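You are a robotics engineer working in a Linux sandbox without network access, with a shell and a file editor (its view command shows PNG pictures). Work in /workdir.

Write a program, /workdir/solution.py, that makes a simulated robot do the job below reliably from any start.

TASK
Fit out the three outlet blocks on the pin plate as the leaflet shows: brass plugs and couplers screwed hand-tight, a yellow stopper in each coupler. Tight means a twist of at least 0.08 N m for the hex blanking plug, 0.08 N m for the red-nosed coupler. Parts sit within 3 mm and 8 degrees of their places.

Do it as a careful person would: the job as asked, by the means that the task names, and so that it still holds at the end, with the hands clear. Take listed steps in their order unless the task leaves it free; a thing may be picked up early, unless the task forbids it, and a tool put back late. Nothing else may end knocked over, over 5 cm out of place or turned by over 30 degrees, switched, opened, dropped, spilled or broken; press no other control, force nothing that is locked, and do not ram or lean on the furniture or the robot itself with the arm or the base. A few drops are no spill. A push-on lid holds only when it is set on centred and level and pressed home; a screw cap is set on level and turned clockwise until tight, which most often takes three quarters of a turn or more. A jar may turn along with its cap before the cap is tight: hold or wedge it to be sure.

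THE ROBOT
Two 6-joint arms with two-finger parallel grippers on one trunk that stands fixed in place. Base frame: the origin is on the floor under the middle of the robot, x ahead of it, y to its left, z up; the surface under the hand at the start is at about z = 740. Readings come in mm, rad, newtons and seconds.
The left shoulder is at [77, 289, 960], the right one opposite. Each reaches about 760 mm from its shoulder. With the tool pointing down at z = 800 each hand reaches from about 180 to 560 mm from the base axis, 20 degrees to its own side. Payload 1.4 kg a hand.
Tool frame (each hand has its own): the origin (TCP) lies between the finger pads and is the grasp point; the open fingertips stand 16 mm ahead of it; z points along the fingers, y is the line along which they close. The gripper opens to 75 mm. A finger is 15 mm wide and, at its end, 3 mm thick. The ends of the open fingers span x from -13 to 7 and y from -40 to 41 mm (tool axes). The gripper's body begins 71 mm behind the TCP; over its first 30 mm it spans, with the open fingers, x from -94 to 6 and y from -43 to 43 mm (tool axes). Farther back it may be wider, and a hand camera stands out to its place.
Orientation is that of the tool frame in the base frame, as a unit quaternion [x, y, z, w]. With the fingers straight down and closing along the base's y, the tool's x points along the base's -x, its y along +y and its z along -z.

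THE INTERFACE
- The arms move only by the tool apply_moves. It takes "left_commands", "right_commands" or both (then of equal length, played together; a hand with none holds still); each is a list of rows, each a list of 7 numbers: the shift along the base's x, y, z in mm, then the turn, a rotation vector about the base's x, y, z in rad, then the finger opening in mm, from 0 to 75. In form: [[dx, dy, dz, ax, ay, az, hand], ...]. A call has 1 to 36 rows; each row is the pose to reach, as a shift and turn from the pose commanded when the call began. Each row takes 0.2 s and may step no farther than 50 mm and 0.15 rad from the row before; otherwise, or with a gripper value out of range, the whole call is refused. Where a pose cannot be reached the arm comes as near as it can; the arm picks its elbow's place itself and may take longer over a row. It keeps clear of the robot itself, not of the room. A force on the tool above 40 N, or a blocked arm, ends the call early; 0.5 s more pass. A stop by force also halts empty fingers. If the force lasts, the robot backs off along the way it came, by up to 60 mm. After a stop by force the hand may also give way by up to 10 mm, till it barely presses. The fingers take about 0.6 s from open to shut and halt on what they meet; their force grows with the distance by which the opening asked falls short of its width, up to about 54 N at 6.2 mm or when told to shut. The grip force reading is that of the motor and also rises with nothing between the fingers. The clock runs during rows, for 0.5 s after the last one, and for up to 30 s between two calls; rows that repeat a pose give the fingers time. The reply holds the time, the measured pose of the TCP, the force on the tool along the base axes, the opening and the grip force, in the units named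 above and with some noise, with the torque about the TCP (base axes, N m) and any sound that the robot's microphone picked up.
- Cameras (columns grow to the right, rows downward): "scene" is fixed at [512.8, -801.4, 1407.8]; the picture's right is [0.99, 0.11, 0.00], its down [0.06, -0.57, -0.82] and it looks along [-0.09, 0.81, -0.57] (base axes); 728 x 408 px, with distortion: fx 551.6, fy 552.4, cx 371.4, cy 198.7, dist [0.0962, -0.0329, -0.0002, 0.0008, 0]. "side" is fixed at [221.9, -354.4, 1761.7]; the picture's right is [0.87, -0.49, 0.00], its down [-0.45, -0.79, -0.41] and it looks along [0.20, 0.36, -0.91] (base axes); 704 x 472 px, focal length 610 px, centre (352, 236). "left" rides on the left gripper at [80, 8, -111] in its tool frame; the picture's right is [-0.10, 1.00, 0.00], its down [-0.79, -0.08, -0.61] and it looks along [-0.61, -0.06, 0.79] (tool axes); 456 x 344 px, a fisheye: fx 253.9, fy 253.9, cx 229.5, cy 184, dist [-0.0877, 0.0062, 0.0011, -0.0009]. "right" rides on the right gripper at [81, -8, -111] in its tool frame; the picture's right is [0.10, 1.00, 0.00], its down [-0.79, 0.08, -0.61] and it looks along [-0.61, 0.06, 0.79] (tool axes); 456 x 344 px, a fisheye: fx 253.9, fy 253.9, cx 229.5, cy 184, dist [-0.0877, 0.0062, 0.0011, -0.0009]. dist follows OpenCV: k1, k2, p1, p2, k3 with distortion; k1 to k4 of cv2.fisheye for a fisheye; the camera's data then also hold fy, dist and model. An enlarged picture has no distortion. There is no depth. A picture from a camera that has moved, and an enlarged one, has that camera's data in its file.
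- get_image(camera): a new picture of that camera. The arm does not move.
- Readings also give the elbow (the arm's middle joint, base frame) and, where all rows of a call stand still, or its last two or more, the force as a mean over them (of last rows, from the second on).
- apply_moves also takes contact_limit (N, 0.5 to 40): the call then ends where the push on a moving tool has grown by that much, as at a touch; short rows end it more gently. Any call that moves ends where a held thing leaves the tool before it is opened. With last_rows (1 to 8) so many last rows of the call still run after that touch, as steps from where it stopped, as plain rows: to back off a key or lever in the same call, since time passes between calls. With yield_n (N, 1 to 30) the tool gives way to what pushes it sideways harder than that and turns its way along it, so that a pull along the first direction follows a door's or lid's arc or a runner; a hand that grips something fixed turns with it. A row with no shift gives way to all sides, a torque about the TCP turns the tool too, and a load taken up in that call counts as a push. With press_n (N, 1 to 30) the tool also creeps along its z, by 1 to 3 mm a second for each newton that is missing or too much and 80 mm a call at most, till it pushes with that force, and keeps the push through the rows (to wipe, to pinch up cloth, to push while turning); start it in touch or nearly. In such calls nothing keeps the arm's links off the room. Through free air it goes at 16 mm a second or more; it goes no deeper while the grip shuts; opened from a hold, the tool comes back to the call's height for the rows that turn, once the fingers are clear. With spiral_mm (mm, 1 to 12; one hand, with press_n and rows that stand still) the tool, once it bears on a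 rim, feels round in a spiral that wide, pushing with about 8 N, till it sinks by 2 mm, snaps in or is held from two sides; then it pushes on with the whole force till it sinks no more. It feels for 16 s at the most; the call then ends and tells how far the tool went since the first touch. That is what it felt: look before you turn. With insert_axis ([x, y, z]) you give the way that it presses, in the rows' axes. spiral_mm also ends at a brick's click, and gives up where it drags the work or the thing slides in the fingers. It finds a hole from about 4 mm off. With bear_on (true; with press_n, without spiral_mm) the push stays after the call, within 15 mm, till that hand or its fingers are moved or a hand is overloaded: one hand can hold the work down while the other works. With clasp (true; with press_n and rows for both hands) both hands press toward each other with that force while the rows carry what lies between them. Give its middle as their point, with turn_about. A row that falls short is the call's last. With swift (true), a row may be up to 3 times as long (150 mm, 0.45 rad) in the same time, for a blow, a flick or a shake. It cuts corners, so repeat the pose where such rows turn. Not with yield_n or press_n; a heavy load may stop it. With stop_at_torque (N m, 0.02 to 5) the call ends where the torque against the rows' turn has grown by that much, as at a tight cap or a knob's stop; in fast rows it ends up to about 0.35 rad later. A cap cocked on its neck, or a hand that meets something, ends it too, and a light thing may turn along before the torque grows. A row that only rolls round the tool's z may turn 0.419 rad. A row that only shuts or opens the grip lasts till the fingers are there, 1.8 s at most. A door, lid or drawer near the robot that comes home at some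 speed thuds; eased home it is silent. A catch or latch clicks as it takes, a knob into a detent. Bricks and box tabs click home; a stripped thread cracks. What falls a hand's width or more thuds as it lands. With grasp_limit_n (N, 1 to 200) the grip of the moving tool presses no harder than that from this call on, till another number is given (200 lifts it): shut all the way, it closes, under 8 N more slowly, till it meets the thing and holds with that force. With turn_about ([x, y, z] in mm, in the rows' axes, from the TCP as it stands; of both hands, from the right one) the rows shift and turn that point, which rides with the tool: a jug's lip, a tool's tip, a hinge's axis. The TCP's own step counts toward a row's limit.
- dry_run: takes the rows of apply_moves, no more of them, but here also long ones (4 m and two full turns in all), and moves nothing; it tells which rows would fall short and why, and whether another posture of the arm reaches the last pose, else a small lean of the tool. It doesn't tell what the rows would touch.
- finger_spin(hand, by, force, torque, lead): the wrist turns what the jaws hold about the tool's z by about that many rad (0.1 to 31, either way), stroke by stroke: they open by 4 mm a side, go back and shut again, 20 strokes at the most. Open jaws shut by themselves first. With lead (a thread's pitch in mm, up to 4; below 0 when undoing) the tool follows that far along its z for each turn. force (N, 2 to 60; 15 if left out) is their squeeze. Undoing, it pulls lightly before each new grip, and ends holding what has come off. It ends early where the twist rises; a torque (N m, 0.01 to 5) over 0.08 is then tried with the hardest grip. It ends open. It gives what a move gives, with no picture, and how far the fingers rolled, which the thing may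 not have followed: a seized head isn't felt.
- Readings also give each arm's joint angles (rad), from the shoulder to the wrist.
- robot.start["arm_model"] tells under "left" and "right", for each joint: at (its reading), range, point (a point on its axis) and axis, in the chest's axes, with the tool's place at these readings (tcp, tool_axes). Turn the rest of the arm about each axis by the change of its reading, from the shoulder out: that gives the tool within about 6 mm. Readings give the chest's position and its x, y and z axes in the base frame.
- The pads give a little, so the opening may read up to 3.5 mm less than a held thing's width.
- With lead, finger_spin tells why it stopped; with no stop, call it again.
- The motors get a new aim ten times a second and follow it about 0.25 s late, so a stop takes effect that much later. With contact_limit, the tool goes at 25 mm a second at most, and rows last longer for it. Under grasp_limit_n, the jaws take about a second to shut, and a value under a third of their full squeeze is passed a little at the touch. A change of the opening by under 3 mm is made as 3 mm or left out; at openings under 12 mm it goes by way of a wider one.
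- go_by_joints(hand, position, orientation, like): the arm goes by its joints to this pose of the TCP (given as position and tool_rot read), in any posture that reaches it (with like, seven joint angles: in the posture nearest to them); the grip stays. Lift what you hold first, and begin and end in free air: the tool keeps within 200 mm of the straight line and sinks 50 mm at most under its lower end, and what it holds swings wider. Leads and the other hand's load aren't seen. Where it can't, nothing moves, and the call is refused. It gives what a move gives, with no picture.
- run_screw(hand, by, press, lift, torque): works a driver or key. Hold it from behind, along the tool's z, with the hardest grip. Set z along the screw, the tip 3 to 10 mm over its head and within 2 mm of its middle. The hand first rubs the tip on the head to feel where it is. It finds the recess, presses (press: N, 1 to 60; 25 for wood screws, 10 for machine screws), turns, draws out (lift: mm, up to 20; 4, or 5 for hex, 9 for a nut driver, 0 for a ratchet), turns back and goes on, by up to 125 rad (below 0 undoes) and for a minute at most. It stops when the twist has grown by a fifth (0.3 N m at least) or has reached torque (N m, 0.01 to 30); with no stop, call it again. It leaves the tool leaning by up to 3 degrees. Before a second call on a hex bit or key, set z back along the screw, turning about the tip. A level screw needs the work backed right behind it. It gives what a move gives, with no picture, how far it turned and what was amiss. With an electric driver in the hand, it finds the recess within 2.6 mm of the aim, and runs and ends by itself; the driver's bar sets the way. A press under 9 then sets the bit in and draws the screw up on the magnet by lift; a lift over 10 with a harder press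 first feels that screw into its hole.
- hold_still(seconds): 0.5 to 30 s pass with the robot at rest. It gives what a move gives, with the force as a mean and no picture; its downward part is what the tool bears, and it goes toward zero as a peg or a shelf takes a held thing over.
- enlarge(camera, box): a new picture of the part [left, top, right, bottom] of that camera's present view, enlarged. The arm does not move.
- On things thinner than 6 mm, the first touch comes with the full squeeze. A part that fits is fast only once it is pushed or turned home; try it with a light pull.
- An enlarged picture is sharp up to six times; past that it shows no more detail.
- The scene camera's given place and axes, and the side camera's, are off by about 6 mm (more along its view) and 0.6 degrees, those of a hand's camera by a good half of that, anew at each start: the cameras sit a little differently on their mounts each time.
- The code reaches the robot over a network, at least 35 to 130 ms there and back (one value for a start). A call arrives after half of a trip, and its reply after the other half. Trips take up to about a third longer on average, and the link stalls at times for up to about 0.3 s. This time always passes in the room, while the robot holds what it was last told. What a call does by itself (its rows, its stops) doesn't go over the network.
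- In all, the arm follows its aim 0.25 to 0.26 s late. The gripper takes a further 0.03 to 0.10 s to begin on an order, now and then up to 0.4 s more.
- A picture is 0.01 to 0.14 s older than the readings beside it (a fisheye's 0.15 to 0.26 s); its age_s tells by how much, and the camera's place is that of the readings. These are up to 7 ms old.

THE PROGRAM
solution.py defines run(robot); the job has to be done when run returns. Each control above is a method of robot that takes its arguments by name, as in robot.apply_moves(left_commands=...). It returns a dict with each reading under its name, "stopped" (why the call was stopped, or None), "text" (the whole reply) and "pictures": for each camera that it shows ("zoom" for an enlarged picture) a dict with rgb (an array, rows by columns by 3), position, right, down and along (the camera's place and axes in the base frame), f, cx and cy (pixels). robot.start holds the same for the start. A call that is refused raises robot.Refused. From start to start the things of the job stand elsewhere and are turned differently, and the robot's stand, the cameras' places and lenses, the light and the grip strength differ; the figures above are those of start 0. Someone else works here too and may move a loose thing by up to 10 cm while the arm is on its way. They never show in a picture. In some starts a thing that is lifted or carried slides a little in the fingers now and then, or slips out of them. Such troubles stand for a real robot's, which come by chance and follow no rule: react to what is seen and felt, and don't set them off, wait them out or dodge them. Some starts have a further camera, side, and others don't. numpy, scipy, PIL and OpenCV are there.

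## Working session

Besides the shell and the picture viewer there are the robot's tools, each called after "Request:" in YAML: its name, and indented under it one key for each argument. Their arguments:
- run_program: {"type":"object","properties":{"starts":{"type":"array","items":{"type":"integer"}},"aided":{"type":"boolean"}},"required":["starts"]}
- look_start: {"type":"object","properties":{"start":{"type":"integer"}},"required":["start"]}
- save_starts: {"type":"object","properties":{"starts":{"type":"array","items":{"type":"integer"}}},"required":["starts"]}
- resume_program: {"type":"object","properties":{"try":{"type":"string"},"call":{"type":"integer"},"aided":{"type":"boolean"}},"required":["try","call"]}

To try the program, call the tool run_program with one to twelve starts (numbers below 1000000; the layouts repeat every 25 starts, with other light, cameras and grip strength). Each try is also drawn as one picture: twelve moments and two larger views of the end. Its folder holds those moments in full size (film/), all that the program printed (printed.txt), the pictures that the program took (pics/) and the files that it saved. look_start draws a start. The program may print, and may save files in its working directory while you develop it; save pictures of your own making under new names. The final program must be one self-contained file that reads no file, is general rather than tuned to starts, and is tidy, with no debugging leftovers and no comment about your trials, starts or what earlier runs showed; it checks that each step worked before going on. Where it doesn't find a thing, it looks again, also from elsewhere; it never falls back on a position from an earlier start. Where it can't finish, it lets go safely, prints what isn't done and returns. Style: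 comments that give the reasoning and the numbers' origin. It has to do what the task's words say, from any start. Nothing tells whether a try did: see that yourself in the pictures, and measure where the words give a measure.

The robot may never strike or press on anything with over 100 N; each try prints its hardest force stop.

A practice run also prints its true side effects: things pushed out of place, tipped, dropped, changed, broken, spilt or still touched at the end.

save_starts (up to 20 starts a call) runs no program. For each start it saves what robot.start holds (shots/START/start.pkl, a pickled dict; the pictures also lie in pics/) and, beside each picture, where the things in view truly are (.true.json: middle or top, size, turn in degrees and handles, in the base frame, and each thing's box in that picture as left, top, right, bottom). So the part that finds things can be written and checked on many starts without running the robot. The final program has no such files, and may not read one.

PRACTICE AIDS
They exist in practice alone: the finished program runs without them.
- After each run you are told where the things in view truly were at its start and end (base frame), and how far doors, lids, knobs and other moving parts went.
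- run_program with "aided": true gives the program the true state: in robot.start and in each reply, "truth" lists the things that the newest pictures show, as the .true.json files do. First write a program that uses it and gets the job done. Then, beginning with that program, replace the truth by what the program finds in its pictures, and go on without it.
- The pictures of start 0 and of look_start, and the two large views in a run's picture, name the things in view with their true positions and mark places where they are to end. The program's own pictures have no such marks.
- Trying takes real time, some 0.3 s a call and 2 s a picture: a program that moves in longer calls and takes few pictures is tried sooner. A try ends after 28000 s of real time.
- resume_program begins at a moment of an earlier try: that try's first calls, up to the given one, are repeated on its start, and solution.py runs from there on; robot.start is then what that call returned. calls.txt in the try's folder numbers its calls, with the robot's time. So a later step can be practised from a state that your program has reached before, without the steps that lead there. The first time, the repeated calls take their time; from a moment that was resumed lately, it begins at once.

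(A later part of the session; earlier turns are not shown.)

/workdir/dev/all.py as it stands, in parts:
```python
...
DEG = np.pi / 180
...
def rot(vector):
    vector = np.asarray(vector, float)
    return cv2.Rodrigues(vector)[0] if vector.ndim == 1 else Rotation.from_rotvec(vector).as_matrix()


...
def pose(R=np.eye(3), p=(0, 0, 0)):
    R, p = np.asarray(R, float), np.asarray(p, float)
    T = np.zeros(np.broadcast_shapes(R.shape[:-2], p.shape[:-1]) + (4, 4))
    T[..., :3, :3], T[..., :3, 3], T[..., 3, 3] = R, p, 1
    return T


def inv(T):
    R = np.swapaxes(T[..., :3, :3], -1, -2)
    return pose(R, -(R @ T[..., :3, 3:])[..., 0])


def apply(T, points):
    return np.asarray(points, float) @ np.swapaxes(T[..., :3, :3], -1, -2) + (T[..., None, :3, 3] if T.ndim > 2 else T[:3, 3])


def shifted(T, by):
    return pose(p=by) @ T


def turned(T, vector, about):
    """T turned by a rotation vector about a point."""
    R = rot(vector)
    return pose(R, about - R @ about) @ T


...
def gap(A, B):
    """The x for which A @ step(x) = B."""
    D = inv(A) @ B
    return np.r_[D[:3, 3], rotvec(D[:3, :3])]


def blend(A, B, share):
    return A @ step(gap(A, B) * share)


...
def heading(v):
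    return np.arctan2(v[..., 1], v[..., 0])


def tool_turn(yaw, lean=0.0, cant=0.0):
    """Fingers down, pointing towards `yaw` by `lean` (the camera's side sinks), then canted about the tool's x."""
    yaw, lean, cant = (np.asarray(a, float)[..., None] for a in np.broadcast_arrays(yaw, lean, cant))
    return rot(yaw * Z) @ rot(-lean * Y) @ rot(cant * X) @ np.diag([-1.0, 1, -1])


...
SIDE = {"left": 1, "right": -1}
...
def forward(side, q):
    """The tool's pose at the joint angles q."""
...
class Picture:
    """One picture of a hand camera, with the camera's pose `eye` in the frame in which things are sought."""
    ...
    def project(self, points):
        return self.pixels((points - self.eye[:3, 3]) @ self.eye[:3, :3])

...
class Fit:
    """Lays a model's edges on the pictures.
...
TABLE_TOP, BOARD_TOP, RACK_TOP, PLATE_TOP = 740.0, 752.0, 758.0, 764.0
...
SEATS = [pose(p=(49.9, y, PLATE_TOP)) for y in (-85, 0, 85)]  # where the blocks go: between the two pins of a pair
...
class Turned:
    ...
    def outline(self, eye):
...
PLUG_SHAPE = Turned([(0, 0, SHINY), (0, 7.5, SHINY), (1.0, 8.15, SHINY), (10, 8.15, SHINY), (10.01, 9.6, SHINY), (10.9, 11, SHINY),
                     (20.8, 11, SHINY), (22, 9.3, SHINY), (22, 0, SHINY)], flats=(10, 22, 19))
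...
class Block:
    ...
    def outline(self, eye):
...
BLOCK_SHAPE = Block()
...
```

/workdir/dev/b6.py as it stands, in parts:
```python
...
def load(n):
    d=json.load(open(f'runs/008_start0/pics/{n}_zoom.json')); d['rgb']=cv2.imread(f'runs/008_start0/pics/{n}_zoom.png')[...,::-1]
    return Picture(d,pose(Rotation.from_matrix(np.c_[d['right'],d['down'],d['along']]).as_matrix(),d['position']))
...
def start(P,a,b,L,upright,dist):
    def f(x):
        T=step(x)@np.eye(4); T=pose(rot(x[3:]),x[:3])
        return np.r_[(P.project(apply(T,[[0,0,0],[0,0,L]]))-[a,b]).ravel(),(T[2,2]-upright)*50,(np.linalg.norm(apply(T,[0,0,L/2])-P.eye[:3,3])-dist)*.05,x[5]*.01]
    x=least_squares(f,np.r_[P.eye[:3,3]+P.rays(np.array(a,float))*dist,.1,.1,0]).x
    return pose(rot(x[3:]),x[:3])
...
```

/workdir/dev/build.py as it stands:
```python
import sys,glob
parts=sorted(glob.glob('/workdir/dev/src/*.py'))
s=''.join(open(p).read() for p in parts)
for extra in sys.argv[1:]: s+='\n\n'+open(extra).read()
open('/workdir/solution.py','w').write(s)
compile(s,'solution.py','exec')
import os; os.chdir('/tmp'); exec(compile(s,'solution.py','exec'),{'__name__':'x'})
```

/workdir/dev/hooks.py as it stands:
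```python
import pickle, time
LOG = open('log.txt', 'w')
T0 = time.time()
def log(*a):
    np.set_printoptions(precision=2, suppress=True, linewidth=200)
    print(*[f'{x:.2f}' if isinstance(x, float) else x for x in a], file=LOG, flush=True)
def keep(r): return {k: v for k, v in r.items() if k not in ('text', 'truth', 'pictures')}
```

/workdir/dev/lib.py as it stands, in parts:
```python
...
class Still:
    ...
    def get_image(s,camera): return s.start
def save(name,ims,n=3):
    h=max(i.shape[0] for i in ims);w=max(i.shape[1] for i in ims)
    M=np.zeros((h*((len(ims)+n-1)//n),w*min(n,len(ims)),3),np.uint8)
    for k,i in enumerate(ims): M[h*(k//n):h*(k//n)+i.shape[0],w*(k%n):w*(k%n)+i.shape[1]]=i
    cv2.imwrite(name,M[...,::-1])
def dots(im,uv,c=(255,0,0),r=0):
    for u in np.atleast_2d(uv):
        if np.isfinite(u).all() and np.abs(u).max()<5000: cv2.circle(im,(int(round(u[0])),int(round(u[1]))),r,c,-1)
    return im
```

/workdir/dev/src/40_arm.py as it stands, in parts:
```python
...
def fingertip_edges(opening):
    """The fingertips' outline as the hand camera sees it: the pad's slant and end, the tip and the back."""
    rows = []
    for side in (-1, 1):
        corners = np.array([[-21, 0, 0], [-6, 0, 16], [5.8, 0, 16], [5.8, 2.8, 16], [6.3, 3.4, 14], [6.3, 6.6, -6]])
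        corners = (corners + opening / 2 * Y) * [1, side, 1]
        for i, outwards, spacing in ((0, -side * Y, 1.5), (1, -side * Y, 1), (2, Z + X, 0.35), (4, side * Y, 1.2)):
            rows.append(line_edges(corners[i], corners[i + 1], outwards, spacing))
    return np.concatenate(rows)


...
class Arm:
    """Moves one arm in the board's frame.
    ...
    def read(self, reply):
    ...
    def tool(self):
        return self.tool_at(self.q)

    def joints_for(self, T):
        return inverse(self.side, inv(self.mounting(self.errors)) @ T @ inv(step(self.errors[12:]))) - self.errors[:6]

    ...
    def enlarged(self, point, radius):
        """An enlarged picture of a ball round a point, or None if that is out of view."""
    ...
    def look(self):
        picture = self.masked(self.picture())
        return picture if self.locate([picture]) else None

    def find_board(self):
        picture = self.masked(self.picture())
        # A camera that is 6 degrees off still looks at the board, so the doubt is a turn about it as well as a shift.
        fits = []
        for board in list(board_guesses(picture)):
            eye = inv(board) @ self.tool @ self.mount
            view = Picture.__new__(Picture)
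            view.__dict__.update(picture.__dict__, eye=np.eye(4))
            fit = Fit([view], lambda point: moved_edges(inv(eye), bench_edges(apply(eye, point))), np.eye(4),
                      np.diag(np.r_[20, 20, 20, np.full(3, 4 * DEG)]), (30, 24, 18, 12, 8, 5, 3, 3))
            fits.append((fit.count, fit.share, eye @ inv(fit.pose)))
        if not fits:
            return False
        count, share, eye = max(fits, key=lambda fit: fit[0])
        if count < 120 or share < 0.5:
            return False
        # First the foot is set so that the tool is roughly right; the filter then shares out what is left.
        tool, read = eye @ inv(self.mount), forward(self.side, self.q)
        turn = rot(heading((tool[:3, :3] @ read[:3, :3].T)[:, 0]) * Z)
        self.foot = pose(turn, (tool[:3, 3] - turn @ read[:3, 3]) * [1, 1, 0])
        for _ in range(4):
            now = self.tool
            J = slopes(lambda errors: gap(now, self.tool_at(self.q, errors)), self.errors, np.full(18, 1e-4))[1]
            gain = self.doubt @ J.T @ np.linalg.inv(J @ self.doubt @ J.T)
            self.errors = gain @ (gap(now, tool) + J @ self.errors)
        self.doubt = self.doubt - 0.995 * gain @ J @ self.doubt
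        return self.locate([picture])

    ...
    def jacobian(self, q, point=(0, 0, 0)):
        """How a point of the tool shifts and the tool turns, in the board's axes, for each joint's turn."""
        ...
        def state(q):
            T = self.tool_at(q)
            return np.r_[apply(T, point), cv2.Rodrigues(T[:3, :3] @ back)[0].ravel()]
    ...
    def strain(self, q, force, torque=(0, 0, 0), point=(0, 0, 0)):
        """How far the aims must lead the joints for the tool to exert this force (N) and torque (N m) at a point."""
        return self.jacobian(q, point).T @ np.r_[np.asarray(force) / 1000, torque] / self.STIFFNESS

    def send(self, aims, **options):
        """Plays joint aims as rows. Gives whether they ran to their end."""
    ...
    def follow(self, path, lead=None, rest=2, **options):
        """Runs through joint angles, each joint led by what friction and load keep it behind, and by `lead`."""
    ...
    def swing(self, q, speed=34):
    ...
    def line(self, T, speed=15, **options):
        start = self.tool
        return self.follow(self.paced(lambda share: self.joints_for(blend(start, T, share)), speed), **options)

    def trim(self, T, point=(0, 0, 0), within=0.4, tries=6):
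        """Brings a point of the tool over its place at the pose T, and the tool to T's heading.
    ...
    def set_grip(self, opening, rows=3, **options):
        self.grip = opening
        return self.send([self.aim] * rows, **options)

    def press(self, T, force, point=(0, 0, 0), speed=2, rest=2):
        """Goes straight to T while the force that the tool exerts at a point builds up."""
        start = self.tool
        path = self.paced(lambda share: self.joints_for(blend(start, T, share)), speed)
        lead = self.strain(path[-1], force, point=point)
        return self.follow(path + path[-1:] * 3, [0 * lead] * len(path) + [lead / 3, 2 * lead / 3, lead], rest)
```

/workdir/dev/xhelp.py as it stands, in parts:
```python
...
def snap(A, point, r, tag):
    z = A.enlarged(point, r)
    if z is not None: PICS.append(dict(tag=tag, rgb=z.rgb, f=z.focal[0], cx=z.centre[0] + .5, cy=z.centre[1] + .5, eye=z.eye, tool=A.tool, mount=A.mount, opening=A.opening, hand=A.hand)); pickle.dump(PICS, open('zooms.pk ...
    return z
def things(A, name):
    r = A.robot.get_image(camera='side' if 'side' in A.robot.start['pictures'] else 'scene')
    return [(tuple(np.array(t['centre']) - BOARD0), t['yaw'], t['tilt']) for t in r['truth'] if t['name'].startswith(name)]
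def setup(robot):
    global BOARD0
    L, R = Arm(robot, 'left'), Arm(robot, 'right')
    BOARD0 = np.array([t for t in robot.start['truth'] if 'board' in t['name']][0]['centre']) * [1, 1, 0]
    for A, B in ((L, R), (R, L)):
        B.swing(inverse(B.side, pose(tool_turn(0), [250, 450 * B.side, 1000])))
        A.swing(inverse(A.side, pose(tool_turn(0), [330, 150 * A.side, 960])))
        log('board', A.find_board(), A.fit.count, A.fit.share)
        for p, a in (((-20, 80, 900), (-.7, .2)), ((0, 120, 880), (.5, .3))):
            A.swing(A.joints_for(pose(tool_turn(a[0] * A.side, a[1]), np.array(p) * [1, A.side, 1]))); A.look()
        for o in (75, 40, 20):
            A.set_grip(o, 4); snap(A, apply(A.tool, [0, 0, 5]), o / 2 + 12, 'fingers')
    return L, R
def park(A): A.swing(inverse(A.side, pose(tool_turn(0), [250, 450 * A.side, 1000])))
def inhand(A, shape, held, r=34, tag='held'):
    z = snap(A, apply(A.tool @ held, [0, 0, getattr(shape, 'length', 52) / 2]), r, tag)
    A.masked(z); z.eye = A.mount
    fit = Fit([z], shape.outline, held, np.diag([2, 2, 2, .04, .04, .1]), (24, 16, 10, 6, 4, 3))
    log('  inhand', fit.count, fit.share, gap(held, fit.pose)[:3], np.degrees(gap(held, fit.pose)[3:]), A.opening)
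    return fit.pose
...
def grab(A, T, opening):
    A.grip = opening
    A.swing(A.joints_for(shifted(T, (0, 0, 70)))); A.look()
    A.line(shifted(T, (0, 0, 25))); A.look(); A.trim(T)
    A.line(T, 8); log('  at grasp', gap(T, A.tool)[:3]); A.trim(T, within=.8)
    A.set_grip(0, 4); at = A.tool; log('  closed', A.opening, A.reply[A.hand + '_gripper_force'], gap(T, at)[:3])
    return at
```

View /tmp/m.png

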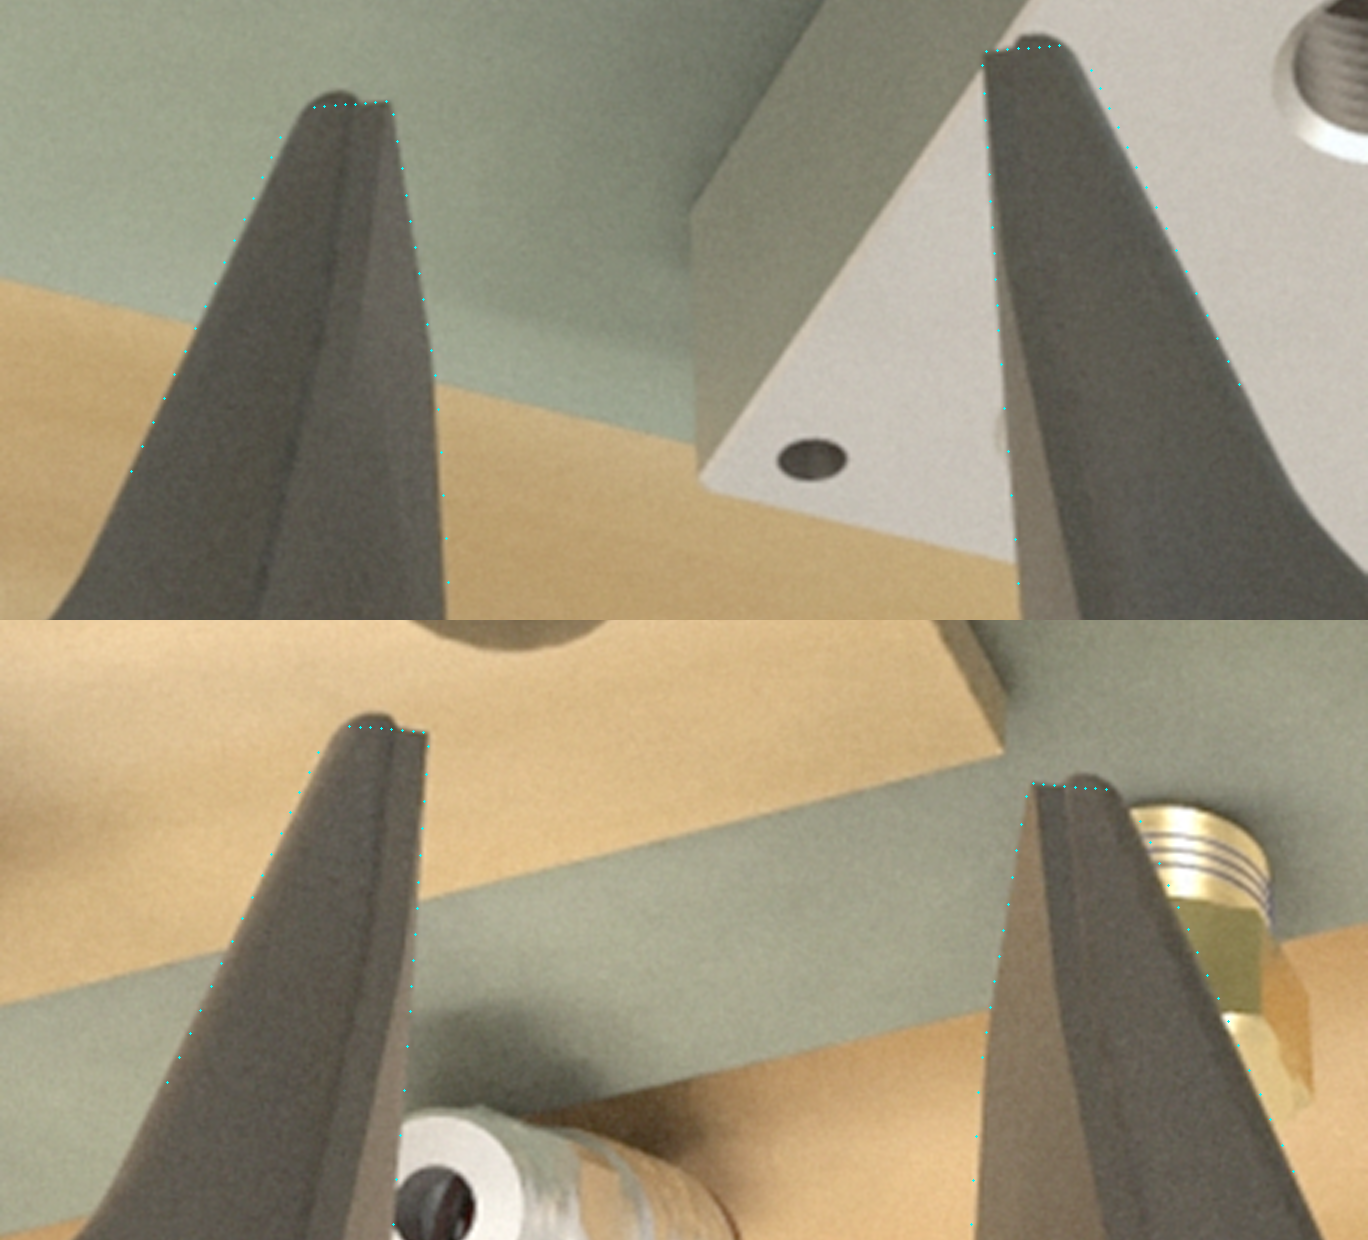

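```bash
cd /workdir && cat > dev/b8.py <<'E'
exec(open('/workdir/dev/lib.py').read())
out=[];M=[]
for s in range(25):
    r=Still(s)
    for h in SIDE:
        A=Arm(r,h); P=Picture(r.start['pictures'][h],A.mount)
        f=Fit([P],lambda e:fingertip_edges(A.opening),np.eye(4),np.diag([3,3,3,1,1,1])[:,:3],(12,8,5,3,2,2),0.4)
        out.append(np.r_[f.pose[:3,3],f.share]); M.append(A.mount[:3,3]*[1,SIDE[h],1])
out=np.array(out);M=np.array(M); print(out[:2]); g=out[:,3]>.5
print(g.sum(),out[g].mean(0),out[g].std(0),np.median(out[g],0),np.abs(out[g]).max(0)); print(M.mean(0),M.std(0))
E
python3 dev/b8.py
```

```text
[[ 2.13  0.5  -1.91  0.85]
 [ 1.4   0.36 -5.13  0.93]]
48 [ 0.1   0.53 -1.96  0.85] [2.99 2.12 3.38 0.07] [-0.04  0.53 -2.1   0.86] [ 8.3   6.15 10.55  0.99]
[  80.52    7.86 -110.8 ] [0.82 0.23 0.48]
```

```bash
cd /workdir && python3 - <<'E'
s=open('dev/src/40_arm.py').read()
s=s.replace('''        corners = np.array([[-21, 0, 0], [-6, 0, 16], [5.8, 0, 16], [5.8, 2.8, 16], [6.3, 3.4, 14], [6.3, 6.6, -6]])
        corners = (corners + opening / 2 * Y) * [1, side, 1]
        for i, outwards, spacing in ((0, -side * Y, 1.5), (1, -side * Y, 1), (2, Z + X, 0.35), (4, side * Y, 1.2)):
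''','''        corners = np.array([[-21, 0, -1.6], [-6, 0, 14.4], [5.8, 0, 14.4], [5.8, 1.2, 14.4], [6.2, 1.6, 14.9], [6.2, 2.7, 14.9],
                            [6.3, 3.25, 12.4], [6.3, 6.6, -7.6]])
        corners = (corners + opening / 2 * Y) * [1, side, 1]
        for i, outwards, spacing in ((0, -side * Y, 1.5), (1, -side * Y, 1), (2, Z + X, 0.25), (4, Z + X, 0.25), (6, side * Y, 1.2)):
''')
s=s.replace('''    def find_board(self):''','''    def find_fingers(self):
        """Corrects the camera's place on the hand by where the open fingertips show."""
        for picture, doubt, reaches in ((self.picture, 4, (16, 12, 8, 5, 3, 2)),
                                        (lambda: self.enlarged(apply(self.tool, 5 * Z), 52), 1, (5, 3, 3))):
            picture = picture()
            picture.eye = self.mount
            fit = Fit([picture], lambda _: fingertip_edges(self.opening), np.eye(4), doubt * np.eye(6)[:, :3], reaches)
            if fit.share < 0.5:
                return False
            self.mount = inv(fit.pose) @ self.mount
        self.fit = fit
        return True

    def find_board(self):''')
open('dev/src/40_arm.py','w').write(s)
s=open('dev/xhelp.py').read()
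s=s.replace("        log('board', A.find_board()","        log('fingers', A.find_fingers(), A.fit.share, A.mount[:3, 3])\n        log('board', A.find_board()")
s=s.replace('''        for o in (75, 40, 20):
            A.set_grip(o, 4); snap(A, apply(A.tool, [0, 0, 5]), o / 2 + 12, 'fingers')
''','')
s=s.replace("return [(tuple(np.array(t['centre']) - BOARD0), t['yaw'], t['tilt'])","return [((np.array(t['centre']) - BOARD0).tolist(), t['yaw'], t['tilt'])")
s+='''
def checkpoint(name, *arms):
    pickle.dump(([{k: v for k, v in A.__dict__.items() if k not in ('robot', 'reply', 'fit', 'wide')} | {'lens': (A.wide.focal, A.wide.centre, A.wide.warp)} for A in arms], BOARD0), open(name + '.state', 'wb'))
    log('checkpoint', name, arms[0].robot.hold_still(seconds=.5)['time_s'])
def restore(robot):
    global BOARD0
    import base64
    ds, BOARD0 = pickle.loads(base64.b64decode(STATE)); out = []
    for d in ds:
        A = Arm.__new__(Arm); A.__dict__.update(d); A.robot = robot
        A.wide = Picture(robot.get_image(camera=A.hand)['pictures'][A.hand], np.eye(4)); out.append(A)
    return out
PAD = np.array([-1., 0, 8])
def grasp_at(point, yaw, lean): return pose(tool_turn(yaw, lean), point) @ pose(p=-PAD)
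def wrench(A, point):
    tau = (A.aim - A.q - A.bias) * A.STIFFNESS
    return np.linalg.solve(A.jacobian(A.q, point).T * [.001, .001, .001, 1, 1, 1], tau)
def insert(A, shape, held, G, hover=4, depth=3, force=6):
    goal = G @ inv(held); tip = held[:3, 3]
    A.swing(A.joints_for(shifted(goal, (0, 0, 45)))); A.look(); state(A, held, G, 'above')
    A.line(shifted(goal, (0, 0, hover + 2)), 8); A.look(); A.trim(goal, tip); A.look(); state(A, held, G, 'hover')
    snap(A, G[:3, 3] + 8 * Z, 36, 'hover')
    A.trim(goal, tip); state(A, held, G, 'trim')
    A.press(shifted(goal, (0, 0, -depth)), -force * Z, tip); state(A, held, G, 'pressed')
def turn(A, held, G, by, force):
    start = A.tool; tip = held[:3, 3]; about = apply(start, tip)
    path = [A.joints_for(turned(start, s * by * Z, about)) for s in np.linspace(0, 1, int(abs(by) / .11) + 2)[1:]]
    A.follow(path, [A.strain(q, -force * Z, point=tip) for q in path], rest=1)
    return heading((A.tool[:3, :3] @ start[:3, :3].T)[:, 0])
'''
open('dev/xhelp.py','w').write(s)
s=open('dev/build.py').read()
s=s.replace("for extra in sys.argv[1:]: s+='\\n\\n'+open(extra).read()","import base64\nfor extra in sys.argv[1:]: s+='\\n\\n'+(('STATE = %r\\n'%base64.b64encode(open(extra,'rb').read())) if extra.endswith('.state') else open(extra).read())")
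open('dev/build.py','w').write(s)
E
cat > dev/e5.py <<'E'
def screw(A, shape, held, G, out, opening, strokes, force=5):
    for k in range(strokes):
        for part in range(3):
            t = turn(A, held, G, -40 * DEG, force)
            log('   stroke', k, 'turned %.1f' % np.degrees(t), (A.tool @ held - G)[:3, 3], 'tilt', np.degrees((A.tool @ held)[:2, 2]), 'wrench', wrench(A, held[:3, 3]), A.torque, 'w %.1f' % A.opening, A.reply['stopped'] or '')
            if wrench(A, held[:3, 3])[5] < -.3: log('tight'); return
        z = (A.tool @ held)[2, 3]
        A.follow([A.q]); A.set_grip(opening)
        if k in (0, 3): snap(A, G[:3, 3] + 8 * Z, 36, 'open')
        P = pose(rot((out + 60 * DEG) * Z), (*G[:2, 3], z)) @ inv(held0)
        start = A.tool; about = G[:3, 3]
        A.follow([A.joints_for(turned(blend(start, turned(P, -120 * DEG * Z, about), s), s * 120 * DEG * Z, about)) for s in np.linspace(0, 1, 18)[1:]])
        A.trim(P, held[:3, 3], .8); A.set_grip(0)
def run(robot):
    global held0
    L, R = setup(robot); park(R)
    B = pose(p=(85, 200, BOARD_TOP))
    T = grasp_at((85, 200, BOARD_TOP + 13), 0, .25)
    at = grab(L, T, 72); held = inv(at) @ B
    L.load = 2.6; L.line(shifted(T, (0, 0, 60)))
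    held = inhand(L, BLOCK_SHAPE, held, 55)
    insert(L, BLOCK_SHAPE, held, SEATS[1], 11, 0)
    L.load = 0; L.follow([L.q]); L.set_grip(72); L.line(shifted(L.tool, (0, 0, 50))); park(L)
    checkpoint('block', L, R)
    B = pose(rot(-90 * DEG * Z), (0, -285, BOARD_TOP))
    T = grasp_at((0, -285, BOARD_TOP + 21), 0, .4)
    at = grab(R, T, 36); held = inv(at) @ B
    R.line(shifted(T, (0, 0, 60))); held = inhand(R, PLUG_SHAPE, held, 24)
    out = 40 * DEG
    held0 = held = held @ pose(rot(90 * DEG * Z))
    G = pose(rot((out + 60 * DEG) * Z), (29.9, 0, 789.5))
    insert(R, PLUG_SHAPE, held, G)
    checkpoint('mouth', L, R)
    screw(R, PLUG_SHAPE, held, G, out, 32, 24)
    R.follow([R.q]); R.set_grip(40); R.line(shifted(R.tool, (0, 0, 40))); R.look(); snap(R, G[:3, 3] + 8 * Z, 36, 'done')
    park(R); log(things(L, 'twin'), things(L, 'hex'))
    checkpoint('plug', L, R)
E
python3 dev/build.py dev/hooks.py dev/xhelp.py dev/e5.py
```

```text
(no output)
```

Request:
run_program:
  starts: [0]
  aided: true

```text
start 0: the program ran to its end; ended at 135 s after 91 calls; force stops 0; side effects: none; picture: runs/013_start0/film.png
truly, at the start (base frame, mm): twin-port outlet block middle [468.0, 235.0, 765.0], turned 0.0 degrees; yellow dust stopper middle [225.0, -190.0, 749.0], turned -95.0 degrees; twin-port outlet block middle [468.0, 322.0, 765.0], turned 0.0 degrees; yellow dust stopper middle [310.0, -195.0, 761.0], turned -90.0 degrees; twin-port outlet block middle [267.0, 216.0, 765.0], turned 33.0 degrees; yellow dust stopper middle [310.0, -250.0, 761.0], turned -90.0 degrees; hex blanking plug middle [544.0, -7.0, 763.0], turned 80.0 degrees; red-nosed coupler middle [551.0, -169.0, 760.0], turned 86.0 degrees; hex blanking plug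 middle [532.0, -111.0, 763.0], turned 153.0 degrees; red-nosed coupler middle [480.0, -195.0, 777.0], turned -90.0 degrees; hex blanking plug middle [395.0, -250.0, 763.0], turned -90.0 degrees; red-nosed coupler middle [527.0, -251.0, 762.0], turned -11.0 degrees; outlet parts board middle [395.0, 35.0, 749.0], turned -90.0 degrees; pin plate middle [437.0, 35.0, 762.0], turned -90.0 degrees; outlet block leaflet middle [730.0, 12.0, 873.0], turned -83.0 degrees
truly, at the end (base frame, mm): twin-port outlet block middle [433.0, 35.0, 776.0], turned 0.0 degrees; yellow dust stopper middle [225.0, -190.0, 749.0], turned -95.0 degrees; twin-port outlet block middle [468.0, 322.0, 765.0], turned 0.0 degrees; yellow dust stopper middle [310.0, -195.0, 761.0], turned -90.0 degrees; twin-port outlet block middle [267.0, 216.0, 765.0], turned 33.0 degrees; yellow dust stopper middle [310.0, -250.0, 761.0], turned -90.0 degrees; hex blanking plug middle [544.0, -7.0, 763.0], turned 80.0 degrees; red-nosed coupler middle [551.0, -169.0, 760.0], turned 86.0 degrees; hex blanking plug middle [532.0, -111.0, 763.0], turned 153.0 degrees; red-nosed coupler middle [480.0, -195.0, 777.0], turned -90.0 degrees; hex blanking plug middle [420.0, 35.0, 796.0], turned -108.0 degrees; red-nosed coupler middle [527.0, -251.0, 762.0], turned -12.0 degrees
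```

```bash
cd /workdir && cat runs/013_start0/log.txt | cut -c1-220; tail -3 runs/013_start0/calls.txt
```

```text
fingers True 0.81 [  78.11    7.42 -109.87]
board True 490 0.81
fingers True 0.80 [  80.     -8.13 -107.73]
board True 548 0.90
  at grasp [0.75 0.16 0.28]
  closed 50.70 54.10 [1.06 0.74 1.04]
  inhand 116 0.78 [ 1.43  0.55 -0.4 ] [-0.6  -0.05 -0.61] 50.70
  above [-1.39  2.58 44.56] tilt [0.07 0.06] yaw 0.2 F [-2.66  1.84 -2.62] T [-0.01  0.01 -0.01] lag [ 0.3   0.37 -1.86  0.56  0.77  0.27] w 50.7  []
  hover [ 0.17  0.08 11.5 ] tilt [0.15 0.25] yaw 0.2 F [ 0.5  1.1 -2.2] T [-0.02 -0.01 -0.02] lag [ 0.31 -0.11 -0.58 -0.06  0.63  0.19] w 50.7  []
  trim [ 0.17  0.08 11.5 ] tilt [0.15 0.25] yaw 0.2 F [ 0.5  1.1 -2.2] T [-0.02 -0.01 -0.02] lag [ 0.31 -0.11 -0.58 -0.06  0.63  0.19] w 50.7  []
  pressed [-0.22  0.99 -2.15] tilt [ 0.11 -0.23] yaw 0.0 F [-2.47  1.73  3.22] T [-0.13 -0.21 -0.02] lag [ 0.27  1.57  0.74  0.2   0.19 -0.38] w 50.7  []
checkpoint block 75.00
  at grasp [ 0.73 -1.02  0.63]
  closed 18.10 54.10 [1.48 0.11 1.96]
  inhand 52 0.60 [ 0.13  1.3  -0.65] [ 0.05 -0.84 -0.72] 18.10
  above [ 1.74 -1.44 42.97] tilt [0.03 0.08] yaw 99.9 F [-3.88 -2.65 -0.94] T [-0.03  0.01 -0.05] lag [-0.08  0.68 -0.69  0.38 -0.19 -0.54] w 18.1  []
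  hover [-1.05  0.17  3.86] tilt [-0.44  0.22] yaw 100.1 F [-0.4 -0.4 -1.3] T [-0.04  0.02 -0.03] lag [ 0.08  0.26  0.36 -0.53  0.19  0.09] w 18.1  []
  trim [ 0.71 -0.44  0.79] tilt [-0.83  0.71] yaw 100.0 F [ 1.2  1.2 -0.8] T [0.01 0.01 0.  ] lag [ 0.03 -0.08  0.32 -0.07 -0.04  0.13] w 18.1  []
  pressed [ 0.64 -2.67 -0.76] tilt [0.07 0.2 ] yaw 99.9 F [-0.37  0.    7.75] T [-0.03 -0.08  0.  ] lag [ 0.05  2.98  1.45 -0.02  0.57 -0.28] w 18.1  []
checkpoint mouth 115.70
   stroke 0 turned -40.1 [ 5.61  1.64 -0.18] tilt [-0.87 -0.65] wrench [-2.02 -1.34 -3.23  0.13 -0.32 -0.07] [ 0.06 -0.07  0.  ] w 18.1 
   stroke 0 turned -40.1 [ 9.24  1.67 -0.03] tilt [-1.56 -0.02] wrench [ 1.43  2.71 -5.33 -0.69  0.51 -0.19] [ 0.04 -0.09  0.04] w 18.1 
   stroke 0 turned -39.7 [ 6.92  0.42 -0.17] tilt [-0.83  1.43] wrench [ 6.31  7.03 -4.97 -1.81  1.73 -0.64] [ 0.01 -0.02  0.01] w 18.1 
tight
[([38.0, 0.0, 776.0], 0.0, 0), ([73.0, 287.0, 765.0], 0.0, 0), ([-128.0, 181.0, 765.0], 33.0, 0)] [([149.0, -42.0, 763.0], 80.0, 0), ([137.0, -146.0, 763.0], 153.0, 0), ([25.0, 0.0, 796.0], -108.0, 40)]
checkpoint plug 135.00
89 133.8 s get_image
90 133.9 s get_image
91 135.0 s hold_still
```

```bash
cd /workdir && cat > dev/zv.py <<'E'
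exec(open('/workdir/dev/lib.py').read())
Zs=pickle.load(open(f'runs/{sys.argv[1]}/zooms.pkl','rb'))
sel=eval(sys.argv[2]) if len(sys.argv)>2 else range(len(Zs))
print([(i,Zs[i]['tag']) for i in sel])
save('/tmp/m.png',[Zs[i]['rgb'][::-1,::-1] for i in sel],4)
E
python3 dev/zv.py 013_start0 "[2,3,4]"
```

```text
[(2, 'held'), (3, 'hover'), (4, 'done')]
```

View /tmp/m.png

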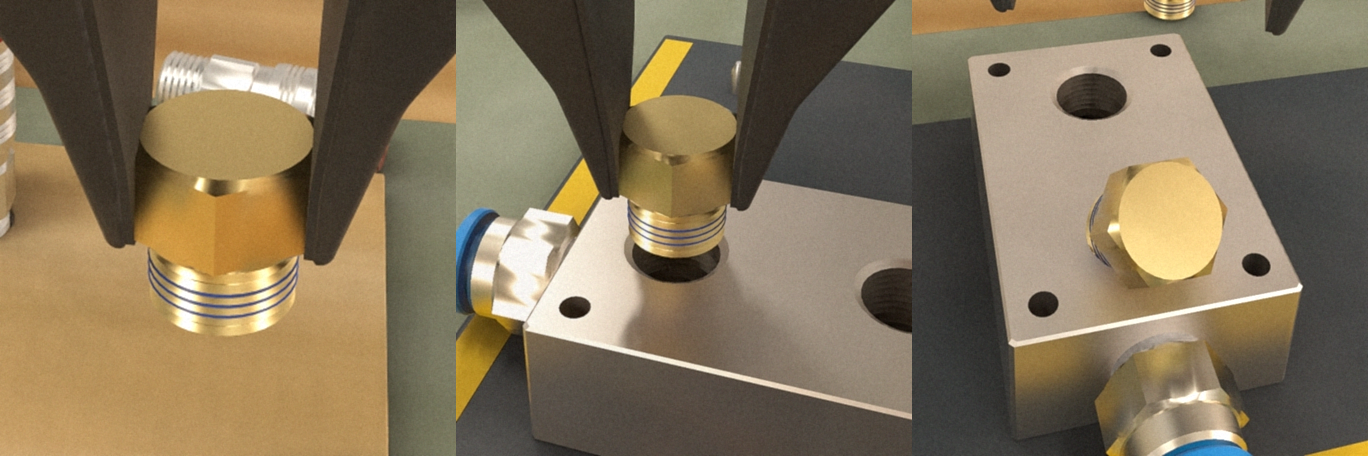

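```bash
cd /workdir && grep -n hold_still runs/013_start0/calls.txt; cat >> dev/xhelp.py <<'E'
def base_dir(A, v): return forward(A.side, A.q)[:3, :3] @ A.tool[:3, :3].T @ np.array(v, float)
def twist(A, point):
    """force and twist that best explain the lags, friction-weighted"""
    J = A.jacobian(A.q, point).T * [.001, .001, .001, 1, 1, 1]
    M = J[:, [0, 1, 2, 5]] / (A.STIFFNESS * A.FRICTION)[:, None]
    return np.linalg.lstsq(M, (A.aim - A.q - A.bias - A.way * A.FRICTION) / A.FRICTION, rcond=None)[0]
E
cat > dev/e6.py <<'E'
def run(robot):
    L, R = restore(robot)
    out = 40 * DEG; G = pose(rot((out + 60 * DEG) * Z), (29.9, 0, 789.5))
    held = inv(R.tool) @ shifted(G, (.64, -2.67, -.76)); held = inhand(R, PLUG_SHAPE, held, 24)
    state(R, held, G, 'start')
    R.follow([R.q], [R.strain(R.q, -3 * Z)]); state(R, held, G, 'eased')
    R.send([R.aim] * 3, press_n=10, spiral_mm=4, insert_axis=base_dir(R, -Z).tolist()); log(R.reply['text'][:900], R.reply['time_s'])
    state(R, held, G, 'spiral'); R.look(); held = inhand(R, PLUG_SHAPE, held, 30); state(R, held, G, 'seen')
    checkpoint('in', L, R)
E
python3 dev/build.py dev/hooks.py dev/xhelp.py runs/013_start0/mouth.state dev/e6.py
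```

```text
47:47 75.0 s hold_still
79:79 115.7 s hold_still
91:91 135.0 s hold_still
```

Request:
resume_program:
  try: "013_start0"
  call: 79
  aided: true

```text
start 0: the program crashed; ended at 116 s after 3 calls; force stops 0; side effects: ob plug2 is still touched; picture: runs/014_start0/film.png
truly, at the start (base frame, mm): twin-port outlet block middle [468.0, 235.0, 765.0], turned 0.0 degrees; yellow dust stopper middle [225.0, -190.0, 749.0], turned -95.0 degrees; twin-port outlet block middle [468.0, 322.0, 765.0], turned 0.0 degrees; yellow dust stopper middle [310.0, -195.0, 761.0], turned -90.0 degrees; twin-port outlet block middle [267.0, 216.0, 765.0], turned 33.0 degrees; yellow dust stopper middle [310.0, -250.0, 761.0], turned -90.0 degrees; hex blanking plug middle [544.0, -7.0, 763.0], turned 80.0 degrees; red-nosed coupler middle [551.0, -169.0, 760.0], turned 86.0 degrees; hex blanking plug middle [532.0, -111.0, 763.0], turned 153.0 degrees; red-nosed coupler middle [480.0, -195.0, 777.0], turned -90.0 degrees; hex blanking plug middle [395.0, -250.0, 763.0], turned -90.0 degrees; red-nosed coupler middle [527.0, -251.0, 762.0], turned -11.0 degrees; outlet parts board middle [395.0, 35.0, 749.0], turned -90.0 degrees; pin plate middle [437.0, 35.0, 762.0], turned -90.0 degrees; outlet block leaflet middle [730.0, 12.0, 873.0], turned -83.0 degrees
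truly, at the end (base frame, mm): twin-port outlet block middle [433.0, 35.0, 776.0], turned 0.0 degrees; yellow dust stopper middle [225.0, -190.0, 749.0], turned -95.0 degrees; twin-port outlet block middle [468.0, 322.0, 765.0], turned 0.0 degrees; yellow dust stopper middle [310.0, -195.0, 761.0], turned -90.0 degrees; twin-port outlet block middle [267.0, 216.0, 765.0], turned 33.0 degrees; yellow dust stopper middle [310.0, -250.0, 761.0], turned -90.0 degrees; hex blanking plug middle [544.0, -7.0, 763.0], turned 80.0 degrees; red-nosed coupler middle [551.0, -169.0, 760.0], turned 86.0 degrees; hex blanking plug middle [532.0, -111.0, 763.0], turned 153.0 degrees; red-nosed coupler middle [480.0, -195.0, 777.0], turned -90.0 degrees; hex blanking plug middle [426.0, 33.0, 800.0], turned 10.0 degrees; red-nosed coupler middle [527.0, -251.0, 762.0], turned -12.0 degrees; pin plate middle [437.0, 35.0, 762.0], turned -90.0 degrees; outlet parts board middle [395.0, 35.0, 749.0], turned -90.0 degrees; outlet block leaflet middle [730.0, 12.0, 873.0], turned -83.0 degrees
Traceback (most recent call last):
  File "solution.py", line 840, in run
    state(R, held, G, 'start')
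    ~~~~~^^^^^^^^^^^^^^^^^^^^^
  File "solution.py", line 788, in state
    log(' ', tag, (now - goal)[:3, 3], 'tilt', np.degrees(now[:2, 2]), 'yaw %.1f' % np.degrees(heading(now[:3, 0])), 'F', A.force, 'T', A.torque, 'lag', np.degrees(A.aim - A.q), 'w %.1f' % A.opening, A.reply['stopped'] or '', [l for l in A.reply['text'].split('\n') if 'sound' in l or 'heard' in l])
                                                                                                                                                                                                        ^^^^^^^
AttributeError: 'Arm' object has no attribute 'reply'
```

```bash
cd /workdir && d=$(ls -d runs/* | tail -1); echo $d; cat $d/log.txt | cut -c1-900; tail -3 $d/calls.txt
```

```text
runs/014_start0
  inhand 46 0.47 [ 0.14 -0.03 -0.13] [0.19 0.16 5.45] 18.10
80 115.7 s get_image
81 115.9 s get_image
82 116.0 s enlarge
```

```bash
cd /workdir && sed -i "s/A.__dict__.update(d); A.robot = robot/A.__dict__.update(d); A.robot = robot; A.reply = robot.start/" dev/xhelp.py && python3 dev/build.py dev/hooks.py dev/xhelp.py runs/013_start0/mouth.state dev/e6.py
```

```text
(no output)
```

Request:
resume_program:
  try: "013_start0"
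  call: 79
  aided: true

```text
start 0: the program ran to its end; ended at 135 s after 8 calls; force stops 0; side effects: ob plug2 is still touched; picture: runs/015_start0/film.png
truly, at the start (base frame, mm): twin-port outlet block middle [468.0, 235.0, 765.0], turned 0.0 degrees; yellow dust stopper middle [225.0, -190.0, 749.0], turned -95.0 degrees; twin-port outlet block middle [468.0, 322.0, 765.0], turned 0.0 degrees; yellow dust stopper middle [310.0, -195.0, 761.0], turned -90.0 degrees; twin-port outlet block middle [267.0, 216.0, 765.0], turned 33.0 degrees; yellow dust stopper middle [310.0, -250.0, 761.0], turned -90.0 degrees; hex blanking plug middle [544.0, -7.0, 763.0], turned 80.0 degrees; red-nosed coupler middle [551.0, -169.0, 760.0], turned 86.0 degrees; hex blanking plug middle [532.0, -111.0, 763.0], turned 153.0 degrees; red-nosed coupler middle [480.0, -195.0, 777.0], turned -90.0 degrees; hex blanking plug middle [395.0, -250.0, 763.0], turned -90.0 degrees; red-nosed coupler middle [527.0, -251.0, 762.0], turned -11.0 degrees; outlet parts board middle [395.0, 35.0, 749.0], turned -90.0 degrees; pin plate middle [437.0, 35.0, 762.0], turned -90.0 degrees; outlet block leaflet middle [730.0, 12.0, 873.0], turned -83.0 degrees
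truly, at the end (base frame, mm): twin-port outlet block middle [433.0, 35.0, 776.0], turned 0.0 degrees; yellow dust stopper middle [225.0, -190.0, 749.0], turned -95.0 degrees; twin-port outlet block middle [468.0, 322.0, 765.0], turned 0.0 degrees; yellow dust stopper middle [310.0, -195.0, 761.0], turned -90.0 degrees; twin-port outlet block middle [267.0, 216.0, 765.0], turned 33.0 degrees; yellow dust stopper middle [310.0, -250.0, 761.0], turned -90.0 degrees; hex blanking plug middle [544.0, -7.0, 763.0], turned 80.0 degrees; red-nosed coupler middle [551.0, -169.0, 760.0], turned 86.0 degrees; hex blanking plug middle [532.0, -111.0, 763.0], turned 153.0 degrees; red-nosed coupler middle [480.0, -195.0, 777.0], turned -90.0 degrees; hex blanking plug middle [427.0, 33.0, 800.0], turned 10.0 degrees; red-nosed coupler middle [527.0, -251.0, 762.0], turned -12.0 degrees; pin plate middle [437.0, 35.0, 762.0], turned -90.0 degrees; outlet parts board middle [395.0, 35.0, 749.0], turned -90.0 degrees; outlet block leaflet middle [730.0, 12.0, 873.0], turned -83.0 degrees
```

```bash
cd /workdir && d=$(ls -d runs/* | tail -1); echo $d; cat $d/log.txt | cut -c1-900; tail -3 $d/calls.txt
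```

```text
runs/015_start0
  inhand 49 0.51 [-0.01  0.08 -0.05] [0.4  0.2  9.95] 18.10
  start [ 0.56 -2.7  -0.81] tilt [0.33 0.3 ] yaw 110.0 F [-0.37  0.    7.75] T [-0.03 -0.08  0.  ] lag [ 0.05  2.98  1.45 -0.02  0.57 -0.28] w 18.1  []
  eased [ 1.09 -2.27 -0.43] tilt [ 0.36 -0.  ] yaw 110.0 F [0.5  0.54 6.08] T [-0.01 -0.06 -0.02] lag [-0.1   1.73  0.72  0.27  0.38 -0.41] w 18.1  []
time_s: 134.0
left_position: [252.8, 450.0, 999.6]
left_tool_rot: [-0.001, 1.0, 0.002, 0.001]
left_ft_force: [2.0, 0.1, 1.6]
left_mean force: [1.37, 0.45, 0.59]
left_ft_torque: [0.04, -0.03, 0.01]
left_grip_width: 71.8
left_gripper_force: 0.1
left_joint angles: [-0.564, 0.03, 0.0, 1.717, 1.391, 1.573, -0.562]
left_elbow: [82.9, 314.9, 1224.0]
right_position: [431.3, 15.9, 812.5]
right_tool_rot: [0.759, -0.617, -0.18, -0.101]
right_ft_force: [-1.0, -0.3, 6.9]
right_mean force: [-0.5, -0.68, 8.35]
right_ft_torque: [-0.03, -0.05, 0.0]
right_grip_width: 18.1
right_gripper_force: 53.9
right_joint angles: [0.646, 0.939, 0.0, 1.115, 0.97, 1.169, -1.107]
right_elbow: [246.0, -160.0, 1116.0]
right joints allow a turn about the tool's z of: [3.316, -0.873]
the right tool went since the first touch: [0.2, -0.2, 0.0]
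chest position: [-0.1, -0.1, 960.0]
chest axes: [[1.0, 0.0, 0.0001], [0.0, 1.0, 0.0 134.00
  spiral [ 2.22 -0.6  -0.71] tilt [-1.24 -1.88] yaw 109.3 F [-0.5  -0.68  8.35] T [-0.03 -0.05  0.  ] lag [ 0.04  4.67 -5.26  5.95  0.87 -1.05] w 18.1  []
  inhand 57 0.59 [-0.12  0.11  0.05] [ 0.29  0.14 -0.57] 18.10
  seen [ 0.98 -0.33  0.15] tilt [-0.94 -2.11] yaw 108.7 F [-0.5  -0.68  8.35] T [-0.03 -0.05  0.  ] lag [ 0.04  4.67 -5.26  5.95  0.87 -1.05] w 18.1  []
checkpoint in 135.30
85 134.1 s get_image
86 134.2 s enlarge
87 135.3 s hold_still
```

```bash
cd /workdir && python3 - <<'E'
exec(open('/workdir/dev/lib.py').read())
Zs=pickle.load(open('runs/015_start0/zooms.pkl','rb'))+pickle.load(open('runs/013_start0/zooms.pkl','rb'))[3:4]
ims=[]
for d in Zs:
    P=Picture(d,d['eye']); B=SEATS[1]@pose(p=(0,0,-.5))
    f=Fit([P],BLOCK_SHAPE.outline,B,np.diag([2,2,2,.01,.01,.01]),(16,10,6,4,3))
    print(f.count,f.share,gap(B,f.pose))
    k=1.5; im=cv2.resize(P.rgb,None,fx=k,fy=k,interpolation=cv2.INTER_CUBIC)
    dots(im,(P.project(apply(f.pose,BLOCK_SHAPE.outline(apply(inv(B),P.eye[:3,3]))[:,:3]))+.5)*k-.5,(0,255,255),1)
    ims.append(im[::-1,::-1])
save('/tmp/m.png',ims,3)
E
```

```text
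43 0.4056603773584906 [-0.25 -0.4  -1.04  0.01 -0.01  0.  ]
68 0.5074626865671642 [ 0.06 -0.87  1.25 -0.   -0.    0.01]
81 0.5436241610738255 [ 0.16 -2.03  1.86 -0.01 -0.    0.01]
```

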